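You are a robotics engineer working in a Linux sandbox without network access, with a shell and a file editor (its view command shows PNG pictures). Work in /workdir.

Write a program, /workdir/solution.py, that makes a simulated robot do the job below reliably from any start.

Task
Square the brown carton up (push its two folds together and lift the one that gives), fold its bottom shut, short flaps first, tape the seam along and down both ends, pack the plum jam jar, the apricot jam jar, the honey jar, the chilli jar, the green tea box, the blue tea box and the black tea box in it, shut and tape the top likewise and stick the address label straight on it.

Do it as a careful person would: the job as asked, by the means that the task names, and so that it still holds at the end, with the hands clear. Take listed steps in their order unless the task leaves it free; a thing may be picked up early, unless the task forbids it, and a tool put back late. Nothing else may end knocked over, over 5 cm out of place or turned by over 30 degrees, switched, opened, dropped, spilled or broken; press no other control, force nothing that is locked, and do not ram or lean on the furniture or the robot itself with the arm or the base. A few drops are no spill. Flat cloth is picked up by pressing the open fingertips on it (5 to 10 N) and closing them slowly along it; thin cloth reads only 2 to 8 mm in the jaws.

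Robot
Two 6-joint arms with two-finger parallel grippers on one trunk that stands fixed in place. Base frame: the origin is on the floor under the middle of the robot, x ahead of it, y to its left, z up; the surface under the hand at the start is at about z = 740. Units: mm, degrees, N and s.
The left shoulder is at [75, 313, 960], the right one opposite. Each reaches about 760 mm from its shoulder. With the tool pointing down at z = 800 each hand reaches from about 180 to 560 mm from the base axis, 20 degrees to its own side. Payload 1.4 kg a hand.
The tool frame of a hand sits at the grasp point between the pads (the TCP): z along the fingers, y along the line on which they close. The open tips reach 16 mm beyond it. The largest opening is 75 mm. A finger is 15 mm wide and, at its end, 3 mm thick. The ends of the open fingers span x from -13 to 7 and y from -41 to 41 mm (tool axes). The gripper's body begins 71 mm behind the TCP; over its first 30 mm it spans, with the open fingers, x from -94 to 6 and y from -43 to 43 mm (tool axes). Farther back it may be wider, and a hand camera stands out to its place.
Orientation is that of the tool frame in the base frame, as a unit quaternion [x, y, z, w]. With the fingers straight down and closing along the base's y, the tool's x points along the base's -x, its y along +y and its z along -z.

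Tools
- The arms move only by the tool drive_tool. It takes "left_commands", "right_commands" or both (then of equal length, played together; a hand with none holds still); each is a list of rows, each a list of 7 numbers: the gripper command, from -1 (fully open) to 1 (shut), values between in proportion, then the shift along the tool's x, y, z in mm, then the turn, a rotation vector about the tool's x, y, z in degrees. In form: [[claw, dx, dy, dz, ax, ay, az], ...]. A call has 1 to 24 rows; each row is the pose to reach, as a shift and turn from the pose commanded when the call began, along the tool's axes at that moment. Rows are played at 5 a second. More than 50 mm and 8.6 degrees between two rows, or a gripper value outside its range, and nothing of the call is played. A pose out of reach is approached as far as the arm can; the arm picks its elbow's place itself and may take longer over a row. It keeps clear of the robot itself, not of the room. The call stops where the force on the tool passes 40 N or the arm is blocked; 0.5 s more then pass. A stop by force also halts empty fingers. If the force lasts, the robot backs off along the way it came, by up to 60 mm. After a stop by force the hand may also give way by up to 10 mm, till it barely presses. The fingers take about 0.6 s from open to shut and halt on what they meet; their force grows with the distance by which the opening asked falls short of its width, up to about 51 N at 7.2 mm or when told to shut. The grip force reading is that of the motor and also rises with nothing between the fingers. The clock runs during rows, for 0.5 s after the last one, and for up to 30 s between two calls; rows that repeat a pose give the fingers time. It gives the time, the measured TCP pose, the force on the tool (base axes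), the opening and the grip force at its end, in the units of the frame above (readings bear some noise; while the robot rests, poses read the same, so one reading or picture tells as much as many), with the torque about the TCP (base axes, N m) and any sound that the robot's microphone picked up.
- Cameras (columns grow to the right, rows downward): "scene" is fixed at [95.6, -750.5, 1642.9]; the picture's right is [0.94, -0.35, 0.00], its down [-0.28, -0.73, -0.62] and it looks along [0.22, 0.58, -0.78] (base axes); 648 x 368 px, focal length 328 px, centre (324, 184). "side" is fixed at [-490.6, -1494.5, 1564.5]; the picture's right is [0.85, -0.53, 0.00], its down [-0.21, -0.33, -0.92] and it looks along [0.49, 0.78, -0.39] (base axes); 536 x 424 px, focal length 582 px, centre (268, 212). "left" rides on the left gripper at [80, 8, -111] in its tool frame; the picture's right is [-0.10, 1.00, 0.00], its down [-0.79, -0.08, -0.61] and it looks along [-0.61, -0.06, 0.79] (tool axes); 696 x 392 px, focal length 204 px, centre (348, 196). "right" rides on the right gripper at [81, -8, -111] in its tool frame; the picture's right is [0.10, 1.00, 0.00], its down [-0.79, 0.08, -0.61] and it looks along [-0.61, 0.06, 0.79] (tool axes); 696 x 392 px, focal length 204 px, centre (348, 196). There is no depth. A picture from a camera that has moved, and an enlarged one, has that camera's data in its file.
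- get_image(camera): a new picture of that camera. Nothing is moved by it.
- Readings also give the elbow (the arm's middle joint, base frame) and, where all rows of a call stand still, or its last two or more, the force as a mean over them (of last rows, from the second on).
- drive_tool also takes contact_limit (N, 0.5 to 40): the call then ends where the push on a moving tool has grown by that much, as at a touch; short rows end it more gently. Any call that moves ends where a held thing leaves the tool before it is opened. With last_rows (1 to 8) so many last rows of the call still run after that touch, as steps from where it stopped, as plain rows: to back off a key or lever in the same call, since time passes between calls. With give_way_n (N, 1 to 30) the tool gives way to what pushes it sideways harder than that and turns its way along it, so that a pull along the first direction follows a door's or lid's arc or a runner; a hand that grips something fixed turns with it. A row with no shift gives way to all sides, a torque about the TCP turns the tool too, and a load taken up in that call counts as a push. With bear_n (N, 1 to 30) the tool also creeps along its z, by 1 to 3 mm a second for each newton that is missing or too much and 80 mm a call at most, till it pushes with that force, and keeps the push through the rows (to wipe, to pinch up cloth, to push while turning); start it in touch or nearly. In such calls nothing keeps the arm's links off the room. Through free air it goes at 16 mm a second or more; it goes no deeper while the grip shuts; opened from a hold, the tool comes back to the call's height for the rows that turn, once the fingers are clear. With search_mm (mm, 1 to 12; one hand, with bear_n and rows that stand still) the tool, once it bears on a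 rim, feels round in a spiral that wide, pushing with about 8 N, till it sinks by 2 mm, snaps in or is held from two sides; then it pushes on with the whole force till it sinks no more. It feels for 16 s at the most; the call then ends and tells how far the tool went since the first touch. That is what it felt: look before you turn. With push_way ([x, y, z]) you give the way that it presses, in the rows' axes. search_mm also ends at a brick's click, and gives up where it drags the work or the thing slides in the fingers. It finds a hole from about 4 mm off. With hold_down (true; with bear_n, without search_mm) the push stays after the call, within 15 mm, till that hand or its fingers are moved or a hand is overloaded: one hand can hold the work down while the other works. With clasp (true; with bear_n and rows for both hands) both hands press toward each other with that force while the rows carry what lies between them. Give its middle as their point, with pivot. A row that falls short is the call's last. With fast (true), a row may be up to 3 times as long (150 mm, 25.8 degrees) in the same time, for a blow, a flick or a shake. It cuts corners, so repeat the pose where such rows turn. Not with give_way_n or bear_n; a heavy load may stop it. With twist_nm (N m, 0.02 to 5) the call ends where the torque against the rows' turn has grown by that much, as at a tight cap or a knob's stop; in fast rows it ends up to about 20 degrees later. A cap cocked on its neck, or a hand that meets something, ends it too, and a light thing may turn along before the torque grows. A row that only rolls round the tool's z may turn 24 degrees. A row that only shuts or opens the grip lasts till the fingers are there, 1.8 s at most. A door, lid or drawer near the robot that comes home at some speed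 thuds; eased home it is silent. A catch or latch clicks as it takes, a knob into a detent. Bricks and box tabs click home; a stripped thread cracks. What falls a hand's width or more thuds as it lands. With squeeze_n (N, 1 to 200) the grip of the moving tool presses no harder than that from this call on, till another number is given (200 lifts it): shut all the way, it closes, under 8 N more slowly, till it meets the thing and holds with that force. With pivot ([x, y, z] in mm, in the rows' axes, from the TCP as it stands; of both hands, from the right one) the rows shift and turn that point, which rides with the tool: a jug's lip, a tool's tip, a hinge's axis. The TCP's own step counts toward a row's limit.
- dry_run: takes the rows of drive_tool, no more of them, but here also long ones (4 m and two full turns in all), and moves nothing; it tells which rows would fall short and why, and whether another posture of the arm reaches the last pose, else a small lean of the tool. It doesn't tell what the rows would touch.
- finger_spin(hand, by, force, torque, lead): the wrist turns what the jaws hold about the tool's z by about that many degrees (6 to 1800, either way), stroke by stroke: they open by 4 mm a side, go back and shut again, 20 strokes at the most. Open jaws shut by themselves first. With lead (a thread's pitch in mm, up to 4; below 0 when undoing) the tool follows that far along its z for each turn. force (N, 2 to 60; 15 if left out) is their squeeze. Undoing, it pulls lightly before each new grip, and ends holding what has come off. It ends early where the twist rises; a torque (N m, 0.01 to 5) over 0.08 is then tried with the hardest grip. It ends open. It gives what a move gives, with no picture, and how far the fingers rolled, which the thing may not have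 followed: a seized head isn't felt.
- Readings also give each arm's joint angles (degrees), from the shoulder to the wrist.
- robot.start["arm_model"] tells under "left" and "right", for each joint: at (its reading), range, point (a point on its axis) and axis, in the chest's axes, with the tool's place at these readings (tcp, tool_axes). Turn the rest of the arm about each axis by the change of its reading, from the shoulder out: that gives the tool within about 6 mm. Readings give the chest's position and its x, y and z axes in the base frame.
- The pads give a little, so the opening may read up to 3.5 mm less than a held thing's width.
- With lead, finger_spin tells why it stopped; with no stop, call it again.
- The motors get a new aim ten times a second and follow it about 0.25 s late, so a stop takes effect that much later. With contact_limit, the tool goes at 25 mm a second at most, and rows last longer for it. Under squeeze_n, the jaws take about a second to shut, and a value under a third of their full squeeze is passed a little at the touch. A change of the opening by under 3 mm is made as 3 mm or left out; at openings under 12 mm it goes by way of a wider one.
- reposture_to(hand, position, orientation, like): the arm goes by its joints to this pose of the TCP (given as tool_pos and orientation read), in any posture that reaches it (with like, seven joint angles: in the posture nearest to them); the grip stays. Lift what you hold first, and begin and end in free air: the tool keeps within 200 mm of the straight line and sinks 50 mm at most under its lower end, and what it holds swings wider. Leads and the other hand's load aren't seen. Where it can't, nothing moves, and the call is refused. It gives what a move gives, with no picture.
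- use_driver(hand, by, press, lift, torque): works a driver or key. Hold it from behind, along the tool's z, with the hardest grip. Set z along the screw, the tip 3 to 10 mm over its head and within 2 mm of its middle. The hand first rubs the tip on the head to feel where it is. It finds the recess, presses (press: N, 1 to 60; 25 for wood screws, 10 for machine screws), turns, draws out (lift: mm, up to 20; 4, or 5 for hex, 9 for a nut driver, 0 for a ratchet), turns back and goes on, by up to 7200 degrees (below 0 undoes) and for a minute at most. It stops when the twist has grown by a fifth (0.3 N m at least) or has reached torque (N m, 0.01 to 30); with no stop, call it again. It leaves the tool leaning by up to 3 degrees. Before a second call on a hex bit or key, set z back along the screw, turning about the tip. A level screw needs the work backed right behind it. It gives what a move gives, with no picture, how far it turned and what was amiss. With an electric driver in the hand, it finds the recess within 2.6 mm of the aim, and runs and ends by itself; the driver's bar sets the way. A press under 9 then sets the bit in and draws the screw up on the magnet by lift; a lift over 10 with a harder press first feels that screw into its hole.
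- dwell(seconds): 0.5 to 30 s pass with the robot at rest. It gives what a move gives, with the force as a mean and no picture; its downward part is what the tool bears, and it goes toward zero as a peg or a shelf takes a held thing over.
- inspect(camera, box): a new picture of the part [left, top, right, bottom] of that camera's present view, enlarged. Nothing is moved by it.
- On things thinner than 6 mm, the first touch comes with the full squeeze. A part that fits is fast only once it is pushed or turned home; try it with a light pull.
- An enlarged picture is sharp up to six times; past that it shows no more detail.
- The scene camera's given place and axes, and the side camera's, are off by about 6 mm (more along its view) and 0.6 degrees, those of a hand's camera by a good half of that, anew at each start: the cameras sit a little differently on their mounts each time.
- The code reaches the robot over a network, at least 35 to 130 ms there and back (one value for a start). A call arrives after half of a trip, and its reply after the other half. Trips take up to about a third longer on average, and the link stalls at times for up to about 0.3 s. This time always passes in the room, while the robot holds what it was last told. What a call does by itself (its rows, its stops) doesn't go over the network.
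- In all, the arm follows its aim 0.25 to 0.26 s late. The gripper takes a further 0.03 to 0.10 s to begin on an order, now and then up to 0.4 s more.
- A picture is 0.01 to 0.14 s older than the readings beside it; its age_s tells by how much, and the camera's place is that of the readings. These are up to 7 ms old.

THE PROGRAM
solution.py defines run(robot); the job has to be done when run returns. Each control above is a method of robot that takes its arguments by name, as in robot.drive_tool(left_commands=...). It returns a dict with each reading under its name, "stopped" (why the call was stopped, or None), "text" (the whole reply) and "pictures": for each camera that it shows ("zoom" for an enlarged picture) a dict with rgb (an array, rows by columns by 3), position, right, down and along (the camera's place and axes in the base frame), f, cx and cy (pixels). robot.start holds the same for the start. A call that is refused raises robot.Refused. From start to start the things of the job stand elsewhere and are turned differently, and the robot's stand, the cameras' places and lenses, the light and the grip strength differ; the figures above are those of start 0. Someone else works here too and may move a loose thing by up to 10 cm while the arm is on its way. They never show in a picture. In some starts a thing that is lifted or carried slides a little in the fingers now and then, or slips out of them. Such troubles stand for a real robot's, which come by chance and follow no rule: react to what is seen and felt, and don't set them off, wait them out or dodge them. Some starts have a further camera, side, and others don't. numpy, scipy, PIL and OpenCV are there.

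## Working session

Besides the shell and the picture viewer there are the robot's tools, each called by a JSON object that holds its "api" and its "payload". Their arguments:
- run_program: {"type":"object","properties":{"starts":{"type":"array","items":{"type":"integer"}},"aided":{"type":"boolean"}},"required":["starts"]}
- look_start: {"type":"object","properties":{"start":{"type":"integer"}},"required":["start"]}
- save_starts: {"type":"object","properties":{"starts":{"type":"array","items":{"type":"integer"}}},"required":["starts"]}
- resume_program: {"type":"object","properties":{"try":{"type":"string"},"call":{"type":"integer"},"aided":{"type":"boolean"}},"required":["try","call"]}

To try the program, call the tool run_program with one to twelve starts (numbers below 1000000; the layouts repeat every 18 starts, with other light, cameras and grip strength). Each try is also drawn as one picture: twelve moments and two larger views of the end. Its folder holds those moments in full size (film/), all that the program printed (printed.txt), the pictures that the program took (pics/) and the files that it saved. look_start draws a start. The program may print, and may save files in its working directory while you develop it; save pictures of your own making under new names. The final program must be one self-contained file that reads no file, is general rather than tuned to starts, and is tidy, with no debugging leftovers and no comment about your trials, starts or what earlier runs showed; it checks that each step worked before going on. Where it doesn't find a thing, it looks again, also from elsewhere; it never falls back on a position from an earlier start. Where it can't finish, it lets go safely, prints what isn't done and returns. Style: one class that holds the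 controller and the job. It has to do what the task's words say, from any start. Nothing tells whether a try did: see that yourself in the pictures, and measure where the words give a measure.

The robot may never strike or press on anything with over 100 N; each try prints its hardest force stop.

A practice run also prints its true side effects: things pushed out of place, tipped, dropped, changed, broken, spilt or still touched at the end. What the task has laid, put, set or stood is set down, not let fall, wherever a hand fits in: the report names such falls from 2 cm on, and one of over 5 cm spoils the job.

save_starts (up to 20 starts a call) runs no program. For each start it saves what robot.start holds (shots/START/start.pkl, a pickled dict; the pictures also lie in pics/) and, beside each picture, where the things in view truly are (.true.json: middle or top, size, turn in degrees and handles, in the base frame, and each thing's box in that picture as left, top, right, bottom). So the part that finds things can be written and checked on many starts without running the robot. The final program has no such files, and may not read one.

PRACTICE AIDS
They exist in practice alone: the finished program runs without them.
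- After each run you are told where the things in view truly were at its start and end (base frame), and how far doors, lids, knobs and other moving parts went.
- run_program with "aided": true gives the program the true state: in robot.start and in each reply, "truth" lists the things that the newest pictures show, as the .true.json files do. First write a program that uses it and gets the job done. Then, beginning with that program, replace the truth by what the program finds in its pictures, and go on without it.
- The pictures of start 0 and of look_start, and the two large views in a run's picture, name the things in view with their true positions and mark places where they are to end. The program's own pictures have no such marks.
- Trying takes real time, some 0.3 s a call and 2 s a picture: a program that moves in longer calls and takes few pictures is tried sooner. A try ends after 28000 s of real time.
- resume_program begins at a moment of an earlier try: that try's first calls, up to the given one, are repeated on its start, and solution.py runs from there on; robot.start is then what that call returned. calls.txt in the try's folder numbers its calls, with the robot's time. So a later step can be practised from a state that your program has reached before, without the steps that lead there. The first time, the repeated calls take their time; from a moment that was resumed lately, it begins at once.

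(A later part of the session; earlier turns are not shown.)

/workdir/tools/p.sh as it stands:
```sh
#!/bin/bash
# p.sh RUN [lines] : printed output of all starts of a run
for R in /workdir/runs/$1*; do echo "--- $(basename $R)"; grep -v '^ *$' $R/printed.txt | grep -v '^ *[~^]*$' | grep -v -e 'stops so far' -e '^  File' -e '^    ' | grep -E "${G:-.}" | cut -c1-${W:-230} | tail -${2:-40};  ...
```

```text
truly, at the start (base frame, mm): brown carton middle [402.0, -50.0, 742.0], turned -75.0 degrees; plum jam jar middle [447.0, 350.0, 771.0], turned -53.0 degrees; brown carton inside top [359.0, -62.0, 828.0], turned -75.0 degrees; apricot jam jar middle [338.0, 151.0, 771.0], turned -28.0 degrees; honey jar middle [434.0, 145.0, 771.0], turned 171.0 degrees; chilli jar middle [620.0, 211.0, 771.0], turned 113.0 degrees; green tea box middle [277.0, 284.0, 774.0], turned -137.0 degrees; blue tea box middle [560.0, 71.0, 774.0], turned 40.0 degrees; black tea box middle [411.0, 245.0, 774.0], turned 14.0 degrees; address label middle [400.0, -599.0, 815.0], turned -92.0 degrees; brown carton front bottom flap middle [311.0, -75.0, 742.0], turned to 0.0 degrees (shut 90.0, open 0.0); brown carton left bottom flap middle [306.0, -40.0, 749.0], turned to 0.0 degrees (shut 90.0, open 0.0); brown carton back bottom flap middle [355.0, -239.0, 752.0], turned to 0.0 degrees (shut 90.0, open 0.0); brown carton left wall middle [393.0, -16.0, 749.0], turned to 2.0 degrees (shut 90.0, open 0.0); brown carton back wall middle [446.0, -214.0, 752.0], turned to 178.0 degrees (shut 90.0, open 0.0); brown carton right bottom flap middle [368.0, -272.0, 745.0], turned to -0.0 degrees (shut 90.0, open 0.0)
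truly, at the end (base frame, mm): brown carton middle [339.0, -53.0, 792.0], turned 90.0 degrees; plum jam jar middle [429.0, 33.0, 778.0], turned -111.0 degrees; brown carton inside top [426.0, -53.0, 748.0], turned 90.0 degrees; apricot jam jar middle [379.0, -117.0, 778.0], turned 21.0 degrees; honey jar middle [478.0, -113.0, 778.0], turned -62.0 degrees; chilli jar middle [479.0, -2.0, 778.0], turned 116.0 degrees; green tea box middle [375.0, -63.0, 777.0], turned -180.0 degrees; blue tea box middle [469.0, -59.0, 777.0], turned 0.0 degrees; black tea box middle [380.0, -4.0, 781.0], turned 0.0 degrees; address label middle [387.0, -49.0, 845.0], turned 0.0 degrees; brown carton left top flap middle [425.0, -129.0, 839.0], turned to 89.8 degrees (shut 90.0, open 0.0); brown carton left wall middle [427.0, -172.0, 792.0], turned to 88.0 degrees (shut 90.0, open 0.0); red tape gun middle [404.0, -428.0, 769.0], turned -3.0 degrees; brown carton front top flap middle [382.0, -53.0, 843.0], turned to 90.1 degrees (shut 90.0, open 0.0); brown carton right wall middle [425.0, 72.0, 792.0], turned to 88.0 degrees (shut 90.0, open 0.0); brown carton left bottom flap middle [425.0, -129.0, 745.0], turned to 89.7 degrees (shut 90.0, open 0.0)
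truly, parts that move: brown carton front bottom flap turns from 90 (shut) to 0 (open) degrees: 0 at the start, -1.5 to 90.3 on the way, 90 at the end; brown carton left bottom flap turns from 90 (shut) to 0 (open) degrees: 0 at the start, 0 to 125.8 on the way, 89.7 at the end; brown carton back bottom flap turns from 90 (shut) to 0 (open) degrees: 0 at the start, -1.5 to 90.3 on the way, 90 at the end; brown carton left wall turns from 90 (shut) to 0 (open) degrees: 2 at the start, 2 to 135 on the way, 88 at the end; brown carton back wall turns from 90 (shut) to 0 (open) degrees: 178 at the start, 45 to 178 on the way, 92 at the end; brown carton right bottom flap turns from 90 (shut) to 0 (open) degrees: -0 at the start, -0 to 118.5 on the way, 89.7 at the end; brown carton right top flap turns from 90 (shut) to 0 (open) degrees: -0 at the start, -0 to 105.3 on the way, 89.8 at the end; brown carton back top flap turns from 90 (shut) to 0 (open) degrees: 0 at the start, -1 to 90.3 on the way, 89.9 at the end

start 61: the program ran to its end; ended at 1318 s after 662 calls; force stops 0; side effects: none; picture: runs/073_start61/film.png
truly, at the start (base frame, mm): brown carton middle [406.0, 73.0, 742.0], turned -84.0 degrees; plum jam jar middle [402.0, 344.0, 771.0], turned 80.0 degrees; brown carton inside top [361.0, 69.0, 828.0], turned -84.0 degrees; apricot jam jar middle [382.0, 265.0, 771.0], turned 22.0 degrees; honey jar middle [503.0, 375.0, 771.0], turned 83.0 degrees; chilli jar middle [545.0, 247.0, 771.0], turned 113.0 degrees; green tea box middle [468.0, 256.0, 774.0], turned 6.0 degrees; blue tea box middle [669.0, 217.0, 774.0], turned -124.0 degrees; black tea box middle [648.0, 313.0, 774.0], turned 52.0 degrees; address label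 middle [443.0, -494.0, 815.0], turned -55.0 degrees; brown carton back bottom flap middle [329.0, -105.0, 752.0], turned to 0.0 degrees (shut 90.0, open 0.0); brown carton front bottom flap middle [312.0, 64.0, 742.0], turned to 0.0 degrees (shut 90.0, open 0.0); brown carton right bottom flap middle [336.0, -139.0, 745.0], turned to -0.0 degrees (shut 90.0, open 0.0); brown carton left bottom flap middle [313.0, 100.0, 749.0], turned to 0.0 degrees (shut 90.0, open 0.0); brown carton back wall middle [422.0, -96.0, 752.0], turned to 178.0 degrees (shut 90.0, open 0.0); brown carton right wall middle [426.0, -131.0, 745.0], turned to 2.0 degrees (shut 90.0, open 0.0)
truly, at the end (base frame, mm): brown carton middle [336.0, -46.0, 792.0], turned 140.0 degrees; plum jam jar middle [404.0, -54.0, 778.0], turned -162.0 degrees; brown carton inside top [392.0, 20.0, 748.0], turned 140.0 degrees; apricot jam jar middle [325.0, 76.0, 778.0], turned 56.0 degrees; honey jar middle [469.0, 24.0, 778.0], turned 28.0 degrees; chilli jar middle [382.0, 94.0, 778.0], turned 87.0 degrees; green tea box middle [423.0, 55.0, 777.0], turned -129.0 degrees; blue tea box middle [368.0, -12.0, 778.0], turned -131.0 degrees; black tea box middle [662.0, 346.0, 766.0], turned 76.0 degrees; address label middle [443.0, -494.0, 815.0], turned -55.0 degrees; brown carton front top flap middle [336.0, -46.0, 886.0], turned to 1.1 degrees (shut 90.0, open 0.0); brown carton right top flap middle [298.0, 99.0, 882.0], turned to 0.2 degrees (shut 90.0, open 0.0); brown carton left top flap middle [484.0, -58.0, 882.0], turned to -0.0 degrees (shut 90.0, open 0.0); brown carton back top flap middle [446.0, 88.0, 886.0], turned to -0.4 degrees (shut 90.0, open 0.0); brown carton right wall middle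 [298.0, 100.0, 792.0], turned to 89.1 degrees (shut 90.0, open 0.0); brown carton back wall middle [446.0, 88.0, 792.0], turned to 90.9 degrees (shut 90.0, open 0.0)
truly, parts that move: brown carton back bottom flap turns from 90 (shut) to 0 (open) degrees: 0 at the start, 0 to 90.3 on the way, 90 at the end; brown carton front bottom flap turns from 90 (shut) to 0 (open) degrees: 0 at the start, 0 to 90.3 on the way, 90 at the end; brown carton right bottom flap turns from 90 (shut) to 0 (open) degrees: -0 at the start, -0.2 to 120.2 on the way, 89.8 at the end; brown carton left bottom flap turns from 90 (shut) to 0 (open) degrees: 0 at the start, -0.2 to 120.1 on the way, 89.8 at the end; brown carton back wall turns from 90 (shut) to 0 (open) degrees: 178 at the start, 45 to 178 on the way, 90.9 at the end; brown carton right wall turns from 90 (shut) to 0 (open) degrees: 2 at the start, 2 to 135 on the way, 89.1 at the end; brown carton left wall turns from 90 (shut) to 0 (open) degrees: 2 at the start, 2 to 135 on the way, 89.1 at the end; brown carton back top flap turns from 90 (shut) to 0 (open) degrees: 0 at the start, -0.9 to 0.1 on the way, -0.4 at the end

start 62: the program ran to its end; ended at 1256 s after 591 calls; force stops 0; side effects: parcel back bottom is still touched; parcel front bottom is still touched; picture: runs/073_start62/film.png
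truly, at the start (base frame, mm): brown carton middle [460.0, 5.0, 742.0], turned -79.0 degrees; plum jam jar middle [401.0, 357.0, 771.0], turned -159.0 degrees; brown carton inside top [417.0, -3.0, 828.0], turned -79.0 degrees; apricot jam jar middle [406.0, 225.0, 771.0], turned -8.0 degrees; honey jar middle [493.0, 258.0, 771.0], turned 65.0 degrees; chilli jar middle [735.0, 208.0, 771.0], turned 67.0 degrees; green tea box middle [530.0, 402.0, 774.0], turned -26.0 degrees; blue tea box middle [565.0, 302.0, 774.0], turned -83.0 degrees; black tea box middle [633.0, 184.0, 774.0], turned -123.0 degrees; address label middle [558.0, -545.0, 815.0], turned -124.0 degrees; brown carton left bottom flap middle [365.0, 23.0, 749.0], turned to 0.0 degrees (shut 90.0, open 0.0); brown carton front bottom flap middle [368.0, -12.0, 742.0], turned to 0.0 degrees (shut 90.0, open 0.0); brown carton back bottom flap middle [399.0, -179.0, 752.0], turned to 0.0 degrees (shut 90.0, open 0.0); brown carton left wall middle [454.0, 40.0, 749.0], turned to 2.0 degrees (shut 90.0, open 0.0); brown carton right bottom flap middle [410.0, -213.0, 745.0], turned to -0.0 degrees (shut 90.0, open 0.0); brown carton back wall middle [492.0, -162.0, 752.0], turned to 178.0 degrees (shut 90.0, open 0.0)
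truly, at the end (base frame, mm): brown carton middle [364.0, -116.0, 876.0], turned -36.0 degrees; plum jam jar middle [401.0, 357.0, 771.0], turned -159.0 degrees; brown carton inside top [416.0, -46.0, 921.0], turned -36.0 degrees; apricot jam jar middle [402.0, 466.0, 771.0], turned -71.0 degrees; honey jar middle [491.0, 317.0, 771.0], turned 67.0 degrees; chilli jar middle [735.0, 208.0, 771.0], turned 67.0 degrees; green tea box middle [530.0, 402.0, 774.0], turned -26.0 degrees; blue tea box middle [565.0, 302.0, 774.0], turned -83.0 degrees; black tea box middle [633.0, 184.0, 774.0], turned -123.0 degrees; address label middle [558.0, -545.0, 815.0], turned -124.0 degrees; brown carton left bottom flap middle [352.0, 1.0, 923.0], turned to 90.0 degrees (shut 90.0, open 0.0); brown carton left wall middle [318.0, 26.0, 876.0], turned to 89.8 degrees (shut 90.0, open 0.0); brown carton back bottom flap middle [442.0, -11.0, 927.0], turned to 90.3 degrees (shut 90.0, open 0.0); brown carton front bottom flap middle [390.0, -81.0, 927.0], turned to 90.3 degrees (shut 90.0, open 0.0); brown carton back wall middle [467.0, 24.0, 876.0], turned to 90.2 degrees (shut 90.0, open 0.0); brown carton right bottom flap middle [479.0, -93.0, 923.0], turned to 90.0 degrees (shut 90.0, open 0.0)
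truly, parts that move: brown carton left bottom flap turns from 90 (shut) to 0 (open) degrees: 0 at the start, -0.4 to 120.3 on the way, 90 at the end; brown carton front bottom flap turns from 90 (shut) to 0 (open) degrees: 0 at the start, 0 to 90.3 on the way, 90.3 at the end; brown carton back bottom flap turns from 90 (shut) to 0 (open) degrees: 0 at the start, -1.4 to 90.3 on the way, 90.3 at the end; brown carton left wall turns from 90 (shut) to 0 (open) degrees: 2 at the start, 2 to 135 on the way, 89.8 at the end; brown carton right bottom flap turns from 90 (shut) to 0 (open) degrees: -0 at the start, -0.6 to 119.3 on the way, 90 at the end; brown carton back wall turns from 90 (shut) to 0 (open) degrees: 178 at the start, 45 to 178 on the way, 90.2 at the end; brown carton right wall turns from 90 (shut) to 0 (open) degrees: 2 at the start, 2 to 135 on the way, 89.8 at the end; brown carton back top flap turns from 90 (shut) to 0 (open) degrees: 0 at the start, 0 to 0 on the way, 0 at the end

start 63: the program ran to its end; ended at 1888 s after 930 calls; force stops 0; side effects: none; picture: runs/073_start63/film.png
truly, at the start (base frame, mm): brown carton middle [394.0, 58.0, 742.0], turned -81.0 degrees; plum jam jar middle [442.0, 315.0, 771.0], turned -98.0 degrees; brown carton inside top [350.0, 51.0, 828.0], turned -81.0 degrees; apricot jam jar middle [352.0, 262.0, 771.0], turned 178.0 degrees; honey jar middle [725.0, 286.0, 771.0], turned -7.0 degrees; chilli jar middle [485.0, 451.0, 771.0], turned -124.0 degrees; green tea box middle [629.0, 154.0, 774.0], turned -4.0 degrees; blue tea box middle [588.0, 372.0, 774.0], turned 74.0 degrees; black tea box middle [351.0, 364.0, 774.0], turned 4.0 degrees; address label middle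 [540.0, -483.0, 815.0], turned -63.0 degrees; brown carton back bottom flap middle [328.0, -125.0, 752.0], turned to 0.0 degrees (shut 90.0, open 0.0); brown carton front bottom flap middle [301.0, 43.0, 742.0], turned to 0.0 degrees (shut 90.0, open 0.0); brown carton left bottom flap middle [300.0, 79.0, 749.0], turned to 0.0 degrees (shut 90.0, open 0.0); brown carton right bottom flap middle [337.0, -159.0, 745.0], turned to -0.0 degrees (shut 90.0, open 0.0); brown carton back wall middle [420.0, -110.0, 752.0], turned to 178.0 degrees (shut 90.0, open 0.0); brown carton left wall middle [389.0, 93.0, 749.0], turned to 2.0 degrees (shut 90.0, open 0.0)
truly, at the end (base frame, mm): brown carton middle [348.0, -52.0, 792.0], turned 92.0 degrees; plum jam jar middle [489.0, -102.0, 778.0], turned 124.0 degrees; brown carton inside top [435.0, -49.0, 748.0], turned 92.0 degrees; apricot jam jar middle [439.0, 51.0, 778.0], turned 95.0 degrees; honey jar middle [482.0, 7.0, 778.0], turned -174.0 degrees; chilli jar middle [391.0, -106.0, 778.0], turned -36.0 degrees; green tea box middle [389.0, 2.0, 781.0], turned -178.0 degrees; blue tea box middle [393.0, -52.0, 777.0], turned -178.0 degrees; black tea box middle [492.0, -48.0, 777.0], turned -176.0 degrees; address label middle [392.0, -46.0, 845.0], turned 3.0 degrees; brown carton left top flap middle [437.0, -125.0, 839.0], turned to 89.8 degrees (shut 90.0, open 0.0); brown carton left wall middle [440.0, -168.0, 792.0], turned to 88.1 degrees (shut 90.0, open 0.0); red tape gun middle [476.0, -296.0, 769.0], turned 2.0 degrees; brown carton front top flap middle [391.0, -50.0, 843.0], turned to 90.1 degrees (shut 90.0, open 0.0); brown carton left bottom flap middle [437.0, -125.0, 745.0], turned to 89.7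 degrees (shut 90.0, open 0.0); brown carton right wall middle [430.0, 76.0, 792.0], turned to 88.1 degrees (shut 90.0, open 0.0)
truly, parts that move: brown carton back bottom flap turns from 90 (shut) to 0 (open) degrees: 0 at the start, 0 to 90.3 on the way, 90 at the end; brown carton front bottom flap turns from 90 (shut) to 0 (open) degrees: 0 at the start, 0 to 90.3 on the way, 90 at the end; brown carton left bottom flap turns from 90 (shut) to 0 (open) degrees: 0 at the start, 0 to 122 on the way, 89.7 at the end; brown carton right bottom flap turns from 90 (shut) to 0 (open) degrees: -0 at the start, -0 to 120.8 on the way, 89.7 at the end; brown carton back wall turns from 90 (shut) to 0 (open) degrees: 178 at the start, 45 to 178 on the way, 91.9 at the end; brown carton left wall turns from 90 (shut) to 0 (open) degrees: 2 at the start, 2 to 135 on the way, 88.1 at the end; brown carton right wall turns from 90 (shut) to 0 (open) degrees: 2 at the start, 2 to 135 on the way, 88.1 at the end; brown carton back top flap turns from 90 (shut) to 0 (open) degrees: 0 at the start, -0.7 to 90.3 on the way, 90 at the end

start 64: the program ran to its end; ended at 1730 s after 845 calls; force stops 0; side effects: none; picture: runs/073_start64/film.png
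truly, at the start (base frame, mm): brown carton middle [493.0, 128.0, 742.0], turned -104.0 degrees; plum jam jar middle [373.0, 320.0, 771.0], turned -142.0 degrees; brown carton inside top [449.0, 139.0, 828.0], turned -104.0 degrees; apricot jam jar middle [401.0, 516.0, 771.0], turned -115.0 degrees; honey jar middle [674.0, 235.0, 771.0], turned -27.0 degrees; chilli jar middle [374.0, 409.0, 771.0], turned -65.0 degrees; green tea box middle [749.0, 303.0, 774.0], turned -2.0 degrees; blue tea box middle [610.0, 432.0, 774.0], turned 28.0 degrees; black tea box middle [471.0, 311.0, 774.0], turned 103.0 degrees; address label middle [561.0, -427.0, 815.0], turned -99.0 degrees; brown carton back bottom flap middle [361.0, -14.0, 752.0], turned to 0.0 degrees (shut 90.0, open 0.0); brown carton right bottom flap middle [356.0, -50.0, 745.0], turned to -0.0 degrees (shut 90.0, open 0.0); brown carton back wall middle [452.0, -37.0, 752.0], turned to 178.0 degrees (shut 90.0, open 0.0); brown carton front bottom flap middle [402.0, 150.0, 742.0], turned to 0.0 degrees (shut 90.0, open 0.0); brown carton left bottom flap middle [414.0, 184.0, 749.0], turned to 0.0 degrees (shut 90.0, open 0.0); brown carton back top flap middle [543.0, -60.0, 752.0], turned to 0.0 degrees (shut 90.0, open 0.0)
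truly, at the end (base frame, mm): brown carton middle [336.0, -29.0, 792.0], turned 93.0 degrees; plum jam jar middle [468.0, 35.0, 778.0], turned 111.0 degrees; brown carton inside top [423.0, -25.0, 748.0], turned 93.0 degrees; apricot jam jar middle [484.0, -76.0, 778.0], turned 79.0 degrees; honey jar middle [425.0, 66.0, 778.0], turned 69.0 degrees; chilli jar middle [384.0, -81.0, 778.0], turned 176.0 degrees; green tea box middle [373.0, 28.0, 781.0], turned -177.0 degrees; blue tea box middle [378.0, -29.0, 777.0], turned 3.0 degrees; black tea box middle [473.0, -24.0, 777.0], turned -177.0 degrees; address label middle [382.0, -28.0, 845.0], turned 3.0 degrees; brown carton left top flap middle [426.0, -103.0, 839.0], turned to 89.8 degrees (shut 90.0, open 0.0); red tape gun middle [448.0, -249.0, 769.0], turned -3.0 degrees; brown carton left wall middle [429.0, -146.0, 792.0], turned to 89.0 degrees (shut 90.0, open 0.0); brown carton right wall middle [417.0, 98.0, 792.0], turned to 89.0 degrees (shut 90.0, open 0.0); brown carton right top flap middle [420.0, 55.0, 839.0], turned to 89.8 degrees (shut 90.0, open 0.0); brown carton front top flap middle [379.0, -27.0, 843.0], turned to 90.1 degrees (shut 90.0, open 0.0)
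truly, parts that move: brown carton back bottom flap turns from 90 (shut) to 0 (open) degrees: 0 at the start, 0 to 90.3 on the way, 90 at the end; brown carton right bottom flap turns from 90 (shut) to 0 (open) degrees: -0 at the start, -0.3 to 122.3 on the way, 89.7 at the end; brown carton back wall turns from 90 (shut) to 0 (open) degrees: 178 at the start, 45 to 178 on the way, 91 at the end; brown carton front bottom flap turns from 90 (shut) to 0 (open) degrees: 0 at the start, 0 to 90.3 on the way, 90 at the end; brown carton left bottom flap turns from 90 (shut) to 0 (open) degrees: 0 at the start, 0 to 122.4 on the way, 89.7 at the end; brown carton back top flap turns from 90 (shut) to 0 (open) degrees: 0 at the start, -0.7 to 90.2 on the way, 90 at the end; brown carton left wall turns from 90 (shut) to 0 (open) degrees: 2 at the start, 2 to 135 on the way, 89 at the end; brown carton right wall turns from 90 (shut) to 0 (open) degrees: 2 at the start, 2 to 135 on the way, 89 at the end

start 65: the program ran to its end; ended at 1429 s after 683 calls; force stops 0; side effects: none; picture: runs/073_start65/film.png
truly, at the start (base frame, mm): brown carton middle [363.0, 70.0, 742.0], turned -90.0 degrees; plum jam jar middle [265.0, 231.0, 771.0], turned 84.0 degrees; brown carton inside top [318.0, 70.0, 828.0], turned -90.0 degrees; apricot jam jar middle [247.0, 410.0, 771.0], turned -60.0 degrees; honey jar middle [244.0, 335.0, 771.0], turned 79.0 degrees; chilli jar middle [457.0, 430.0, 771.0], turned -53.0 degrees; green tea box middle [403.0, 331.0, 774.0], turned 124.0 degrees; blue tea box middle [482.0, 348.0, 774.0], turned 44.0 degrees; black tea box middle [575.0, 246.0, 774.0], turned 152.0 degrees; address label middle [413.0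, -455.0, 815.0], turned -90.0 degrees; brown carton front bottom flap middle [269.0, 70.0, 742.0], turned to 0.0 degrees (shut 90.0, open 0.0); brown carton left bottom flap middle [273.0, 105.0, 749.0], turned to 0.0 degrees (shut 90.0, open 0.0); brown carton back bottom flap middle [269.0, -100.0, 752.0], turned to 0.0 degrees (shut 90.0, open 0.0); brown carton left wall middle [363.0, 105.0, 749.0], turned to 2.0 degrees (shut 90.0, open 0.0); brown carton back wall middle [363.0, -100.0, 752.0], turned to 178.0 degrees (shut 90.0, open 0.0); brown carton right bottom flap middle [273.0, -135.0, 745.0], turned to -0.0 degrees (shut 90.0, open 0.0)
truly, at the end (base frame, mm): brown carton middle [340.0, -55.0, 792.0], turned 92.0 degrees; plum jam jar middle [376.0, -111.0, 778.0], turned 66.0 degrees; brown carton inside top [426.0, -52.0, 748.0], turned 92.0 degrees; apricot jam jar middle [424.0, 33.0, 778.0], turned 153.0 degrees; honey jar middle [473.0, 1.0, 778.0], turned -74.0 degrees; chilli jar middle [477.0, -109.0, 778.0], turned 34.0 degrees; green tea box middle [379.0, -60.0, 777.0], turned -178.0 degrees; blue tea box middle [482.0, -60.0, 777.0], turned -177.0 degrees; black tea box middle [378.0, -7.0, 781.0], turned -178.0 degrees; address label middle [384.0, -48.0, 845.0], turned 2.0 degrees; red tape gun middle [377.0, -313.0, 769.0], turned -1.0 degrees; brown carton left top flap middle [429.0, -131.0, 839.0], turned to 89.8 degrees (shut 90.0, open 0.0); brown carton left wall middle [430.0, -174.0, 792.0], turned to 89.8 degrees (shut 90.0, open 0.0); label feeder middle [439.0, -455.0, 777.0], turned -90.0 degrees; brown carton front top flap middle [383.0, -54.0, 843.0], turned to 90.1 degrees (shut 90.0, open 0.0); brown carton right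 wall middle [423.0, 70.0, 792.0], turned to 89.8 degrees (shut 90.0, open 0.0)
truly, parts that move: brown carton front bottom flap turns from 90 (shut) to 0 (open) degrees: 0 at the start, 0 to 90.3 on the way, 90 at the end; brown carton left bottom flap turns from 90 (shut) to 0 (open) degrees: 0 at the start, -1.3 to 120.5 on the way, 89.7 at the end; brown carton back bottom flap turns from 90 (shut) to 0 (open) degrees: 0 at the start, 0 to 90.3 on the way, 90 at the end; brown carton left wall turns from 90 (shut) to 0 (open) degrees: 2 at the start, 2 to 135 on the way, 89.8 at the end; brown carton back wall turns from 90 (shut) to 0 (open) degrees: 178 at the start, 45 to 178 on the way, 90.2 at the end; brown carton right bottom flap turns from 90 (shut) to 0 (open) degrees: -0 at the start, -0.8 to 114.8 on the way, 89.7 at the end; brown carton right wall turns from 90 (shut) to 0 (open) degrees: 2 at the start, 2 to 135 on the way, 89.8 at the end; brown carton back top flap turns from 90 (shut) to 0 (open) degrees: 0 at the start, -1.1 to 90.3 on the way, 90 at the end
```

```bash
cd /workdir; G='!!|Trying|##|Error|label in|^  label|grip roller' W=170 tools/p.sh 073 60 | grep -v 'heard' | sed 's/; the commanded pose.*//; s/{.name.*centre.: //; s/, .size.*yaw.://; s/, .tilt.*//'
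```

```text
--- 073_start54
  ## 164 stopped in row 14 (left hand): the force on the tool passed its limit at 40 N (the readings are from after the stop)
  !! [164|43] open_carton:1998/square_up:1454
Trying again: stopped in row 14 (left hand): the force on the tool passed its limit at 40 N (the readings are from after the stop)
  !! [244|67] square_up:1436/find_carton:1157/locate:2093/locate:1132
Trying again: the carton is not to be seen.
  ## 295 the left forearm leant on something, up to 7 N
  ## 296 the left forearm leant on something, up to 7 N
  [398|93] grip roller [ 0.9  3.6 -0.9] support 0.94
  [420|94] grip roller [ 1.6  4.3 -3.3] support 0.94
  ## 465 left hand out of reach, approached as far as the arm can: row 5 (row 5: the arm would meet the robot's body; short by 21.0 mm and 0.0 degrees)
  !! [465|102] turn_upright:1556/tumble:1489/clasp:1475
Trying again: left hand out of reach, approached as far as the arm can: row 5 (row 5: the arm would meet the robot's body; short by 21.0 mm and 0.0 degrees).
  ## 467 left hand out of reach, approached as far as the arm can: row 1 (row 1: the arm would meet the robot's body; short by 17.0 mm and 1.0 degrees)
  [749|139] grip roller [0.1 3.5 1.7] support 0.94
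  [772|140] grip roller [ 1.2  4.2 -2.7] support 0.94
  [862|160] label in hand [-0.6 -5.  -4.   3.2  0.5 -0. ] support 0.91
  label [374.  -15.9  92.8] 0.54 carton [418.9 -51.6   1.3] [364.0, -47.0, 845.0] 2.0
--- 073_start55
  [272|55] grip roller [-5.4  1.8 26.2] support 0.90
  [294|56] grip roller [-1.4  3.3 21.3] support 0.90
  !! [324|62] seal:2003/check_tape:1865
Trying again: the tape is not all on.
  [364|68] grip roller [0.1 1.7 0.1] support 0.95
  [385|69] grip roller [3.7 2.6 2.5] support 0.86
  [661|101] grip roller [-0.2  1.9 14.9] support 0.92
  [683|102] grip roller [ 0.6  2.7 11.3] support 0.90
  [767|118] label in hand [  1.1 -13.   -1.3   2.4  -0.5   1.6] support 0.95
  label [377.7  -7.3  98.4] 0.62 carton [420.6   9.4   8.7] [371.0, 2.0, 845.0] 8.0
--- 073_start56
  [242|51] grip roller [-1.1  3.   1.5] support 0.92
  [263|52] grip roller [-0.5  4.1 -2.2] support 0.90
  [570|88] grip roller [-3.2  3.5  0.9] support 0.92
  [590|89] grip roller [0.3 3.3 4.3] support 0.88
  [684|107] label in hand [-1.5  1.8 -0.1  1.8  0.1  2.2] support 0.89
  label [382.7 -53.8  92.4] 0.61 carton [421.2 -36.2   2.6] [381.0, -40.0, 845.0] 2.0
--- 073_start57
  ## 168 the left forearm leant on something, up to 8 N
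  ## 169 the left forearm leant on something, up to 5 N
  ## 170 the left forearm leant on something, up to 5 N
  [300|57] grip roller [ 0.6  2.6 -0.4] support 0.90
  [323|58] grip roller [ 1.   2.6 -1.3] support 0.86
  [630|94] grip roller [ 0.2  2.3 -0. ] support 0.90
  [653|95] grip roller [ 0.8  3.1 -3.4] support 0.86
  [734|111] label in hand [-0.9  0.4 -0.   3.3 -1.   0.2] support 0.95
  label [372.4 -14.3  91.5] 0.53 carton [415.5 -50.3   1.5] [371.0, -55.0, 845.0] 1.0
--- 073_start58
  !! [112|39] take_good:1298/check_good:1312/locate:2093/locate:1132
Trying again: a good is not to be seen.
  ## 142 the left forearm leant on something, up to 12 N
  ## 143 the left forearm leant on something, up to 11 N
  ## 144 the left forearm leant on something, up to 11 N
  [288|60] grip roller [-2.5  1.5  2.7] support 0.94
  [310|61] grip roller [-2.1  0.9  2.9] support 0.93
  !! [339|67] seal:2003/check_tape:1865
Trying again: the tape is not all on.
  [376|73] grip roller [ 1.3  0.8 -1. ] support 0.95
  [398|74] grip roller [ 1.3  1.2 -0.1] support 0.95
  [711|108] grip roller [-1.7  0.8  2.7] support 0.94
  [732|109] grip roller [-1.4  1.4  2.9] support 0.94
  !! [760|115] seal:2003/check_tape:1865
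Trying again: the tape is not all on.
  [801|121] grip roller [-4.8  0.5 13.7] support 0.95
  [822|122] grip roller [-4.1  1.3 12.6] support 0.89
  [919|140] label in hand [-0.2  2.3 -0.1  1.8 -0.2  5.6] support 0.95
  label [376.8 -67.4  91.6] 0.58 carton [418.3 -50.6   1.8] [372.0, -53.0, 845.0] 2.0
--- 073_start59
  [242|51] grip roller [-1.5  2.6  1.7] support 0.88
  [263|52] grip roller [-1.2  3.1  0.5] support 0.90
  !! [292|58] seal:2003/check_tape:1865
Trying again: the tape is not all on.
  [347|66] grip roller [-1.8  2.   0.4] support 0.89
  [367|67] grip roller [-1.9  3.1  1.2] support 0.88
  !! [396|73] seal:2003/check_tape:1865
Trying again: the tape is not all on.
  [435|79] grip roller [-3.3  3.5  2.5] support 0.89
  [458|80] grip roller [-3.1  3.4  1.2] support 0.88
  [743|114] grip roller [-1.1  2.6  1.5] support 0.89
  [765|115] grip roller [-1.1  2.9  2. ] support 0.88
  [845|131] label in hand [ 6.1 -2.1 -0.5 -1.1 -0.4  7.7] support 0.94
  label [374.1 -37.5  89.7] 0.48 carton [417.6 -27.6   1.7] [367.0, -22.0, 845.0] 2.0
--- 073_start60
  ## 186 the left forearm leant on something, up to 7 N
  ## 187 the left forearm leant on something, up to 6 N
  ## 188 the left forearm leant on something, up to 6 N
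  [281|62] grip roller [-7.2  2.6  8.5] support 0.94
  [303|63] grip roller [-7.   3.5  8.5] support 0.94
  [598|100] grip roller [-2.5  3.7  4.9] support 0.94
  [619|101] grip roller [-1.5  4.   3.1] support 0.93
  [690|113] label in hand [1.5 3.3 0.  0.3 0.5 4.9] support 0.93
  label [382.  -16.3  90.9] 0.55 carton [421.6 -51.    0.8] [387.0, -49.0, 845.0] 0.0
--- 073_start61
  [276|55] grip roller [-3.8  1.3  5. ] support 0.91
  [298|56] grip roller [-3.8  2.1  4.7] support 0.91
  !! [326|62] seal:2003/check_tape:1865
Trying again: the tape is not all on.
  [365|68] grip roller [-6.5  0.5  7.6] support 0.91
  [386|69] grip roller [-6.8  1.8  7.8] support 0.89
  ## 579 stopped in row 8 (left hand): the held thing left the tool
  !! [579|95] pack_next:1391/move:928
Trying again: stopped in row 8 (left hand): the held thing left the tool
  !! [627|102] pack_next:1377/set_aside:1345
Trying again: there is no way to move a good.
  !! [630|102] pack_next:1377/set_aside:1345
Trying again: there is no way to move a good.
  !! [634|102] pack_next:1377/set_aside:1345
Trying again: there is no way to move a good.
  !! [638|102] pack_next:1377/set_aside:1345
Trying again: there is no way to move a good.
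  !! [642|102] pack_next:1377/set_aside:1345
  !! [642|102] attempt:2116/attempt:1988/pack_next:1377/set_aside:1345
Trying again: there is no way to move a good.
  !! [646|102] pack_next:1377/set_aside:1345
Trying again: there is no way to move a good.
  !! [650|102] pack_next:1377/set_aside:1345
Trying again: there is no way to move a good.
  !! [654|102] pack_next:1377/set_aside:1345
Trying again: there is no way to move a good.
  !! [658|102] pack_next:1377/set_aside:1345
Trying again: there is no way to move a good.
  !! [662|102] pack_next:1377/set_aside:1345
RuntimeError: there is no way to move a good
SystemError: too many troubles
--- 073_start62
  !! [110|39] take_good:1298/check_good:1312/locate:2093/locate:1132
Trying again: a good is not to be seen.
  ## 157 the left forearm leant on something, up to 6 N
  ## 158 the left forearm leant on something, up to 6 N
  ## 256 stopped in row 5 (left hand): the held thing left the tool
  !! [256|56] seal:2001/fold_bottom:1675
Trying again: stopped in row 5 (left hand): the held thing left the tool
  [315|62] grip roller [-0.2 -0.6  1.9] support 0.92
  [336|63] grip roller [2.5 0.2 4.5] support 0.91
  !! [365|69] seal:2003/check_tape:1865
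Trying again: the tape is not all on.
  [402|75] grip roller [-1.1 -0.  12. ] support 0.91
  [423|76] grip roller [-1.3  1.6 11.1] support 0.90
  ## 426 stopped in row 5 (right hand): the held thing left the tool
  !! [426|76] seal:2002/tape:1841/lay_gun:1747/move:928
Trying again: stopped in row 5 (right hand): the held thing left the tool
Trying again: the tape gun is not to be seen.
  !! [498|98] take_gun:1737/find_gun:1144/locate:2093/locate:1132
Trying again: the tape gun is not to be seen.
  !! [519|106] take_gun:1737/find_gun:1144/locate:2093/locate:1132
Trying again: the tape gun is not to be seen.
  !! [544|114] take_gun:1737/find_gun:1144/locate:2093/locate:1132
Trying again: the tape gun is not to be seen.
  !! [567|122] take_gun:1737/find_gun:1144/locate:2093/locate:1132
Trying again: the tape gun is not to be seen.
  !! [591|130] take_gun:1737/find_gun:1144/locate:2093/locate:1132
  !! [591|130] take_gun:1737/find_gun:1144/locate:2093/locate:1132
RuntimeError: the tape gun is not to be seen
--- 073_start63
  ## 145 the left forearm leant on something, up to 5 N
  ## 146 the left forearm leant on something, up to 8 N
  ## 147 the left forearm leant on something, up to 8 N
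  !! [183|51] stand_bottom_up:1520
Trying again: the carton doesn't stand up.
  [280|61] grip roller [-3.9  1.3  5.9] support 0.94
  [304|62] grip roller [-3.6  2.4  5.1] support 0.95
  ## 307 stopped in row 24 (right hand): the arm was blocked
  !! [307|62] seal:2002/tape:1841/lay_gun:1747/move:928
Trying again: stopped in row 24 (right hand): the arm was blocked
  [353|68] grip roller [-7.5  1.4  5. ] support 0.93
  [377|69] grip roller [-7.4  2.4  3.5] support 0.95
  [676|104] grip roller [-2.9  2.6  7.2] support 0.94
  [700|105] grip roller [-2.3  2.8  5. ] support 0.91
  !! [727|111] seal:2003/check_tape:1865
Trying again: the tape is not all on.
  [785|119] grip roller [-3.1  3.   0.9] support 0.94
  [809|120] grip roller [-3.   2.7  2.5] support 0.94
  [906|138] label in hand [ 0.8 -1.2 -1.8  2.6  0.3  0.1] support 0.95
  label [380.9 -78.9  92.8] 0.52 carton [422.4 -47.2   2.3] [392.0, -46.0, 845.0] 3.0
--- 073_start64
  [278|55] grip roller [2.7 0.9 0.3] support 0.89
  [300|56] grip roller [ 3.   2.9 -2.8] support 0.90
  [607|92] grip roller [-2.8  2.1  8. ] support 0.90
  [629|93] grip roller [-2.3  2.4  5.3] support 0.87
  !! [659|99] seal:2003/check_tape:1865
Trying again: the tape is not all on.
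  [718|107] grip roller [-3.   1.1 12.5] support 0.88
  [741|108] grip roller [-2.4  1.7 10.2] support 0.89
  [821|124] label in hand [-6.6  4.7  0.6  1.8 -0.7  1.2] support 0.91
  label [380.9 -42.2  93.2] 0.6 carton [420.  -23.3   2.4] [382.0, -28.0, 845.0] 3.0
--- 073_start65
  [251|55] grip roller [-1.9  3.  16.1] support 0.90
  [273|56] grip roller [-1.   3.6 12.6] support 0.91
  [560|90] grip roller [-4.9  2.7  6.7] support 0.95
  [582|91] grip roller [-4.1  3.2  5.8] support 0.93
  [660|107] label in hand [ 4.9  2.4 -0.6  2.6 -0.   3.8] support 0.87
  label [376.8 -58.1  92.7] 0.59 carton [418.7 -48.4   2.6] [384.0, -48.0, 845.0] 2.0
```

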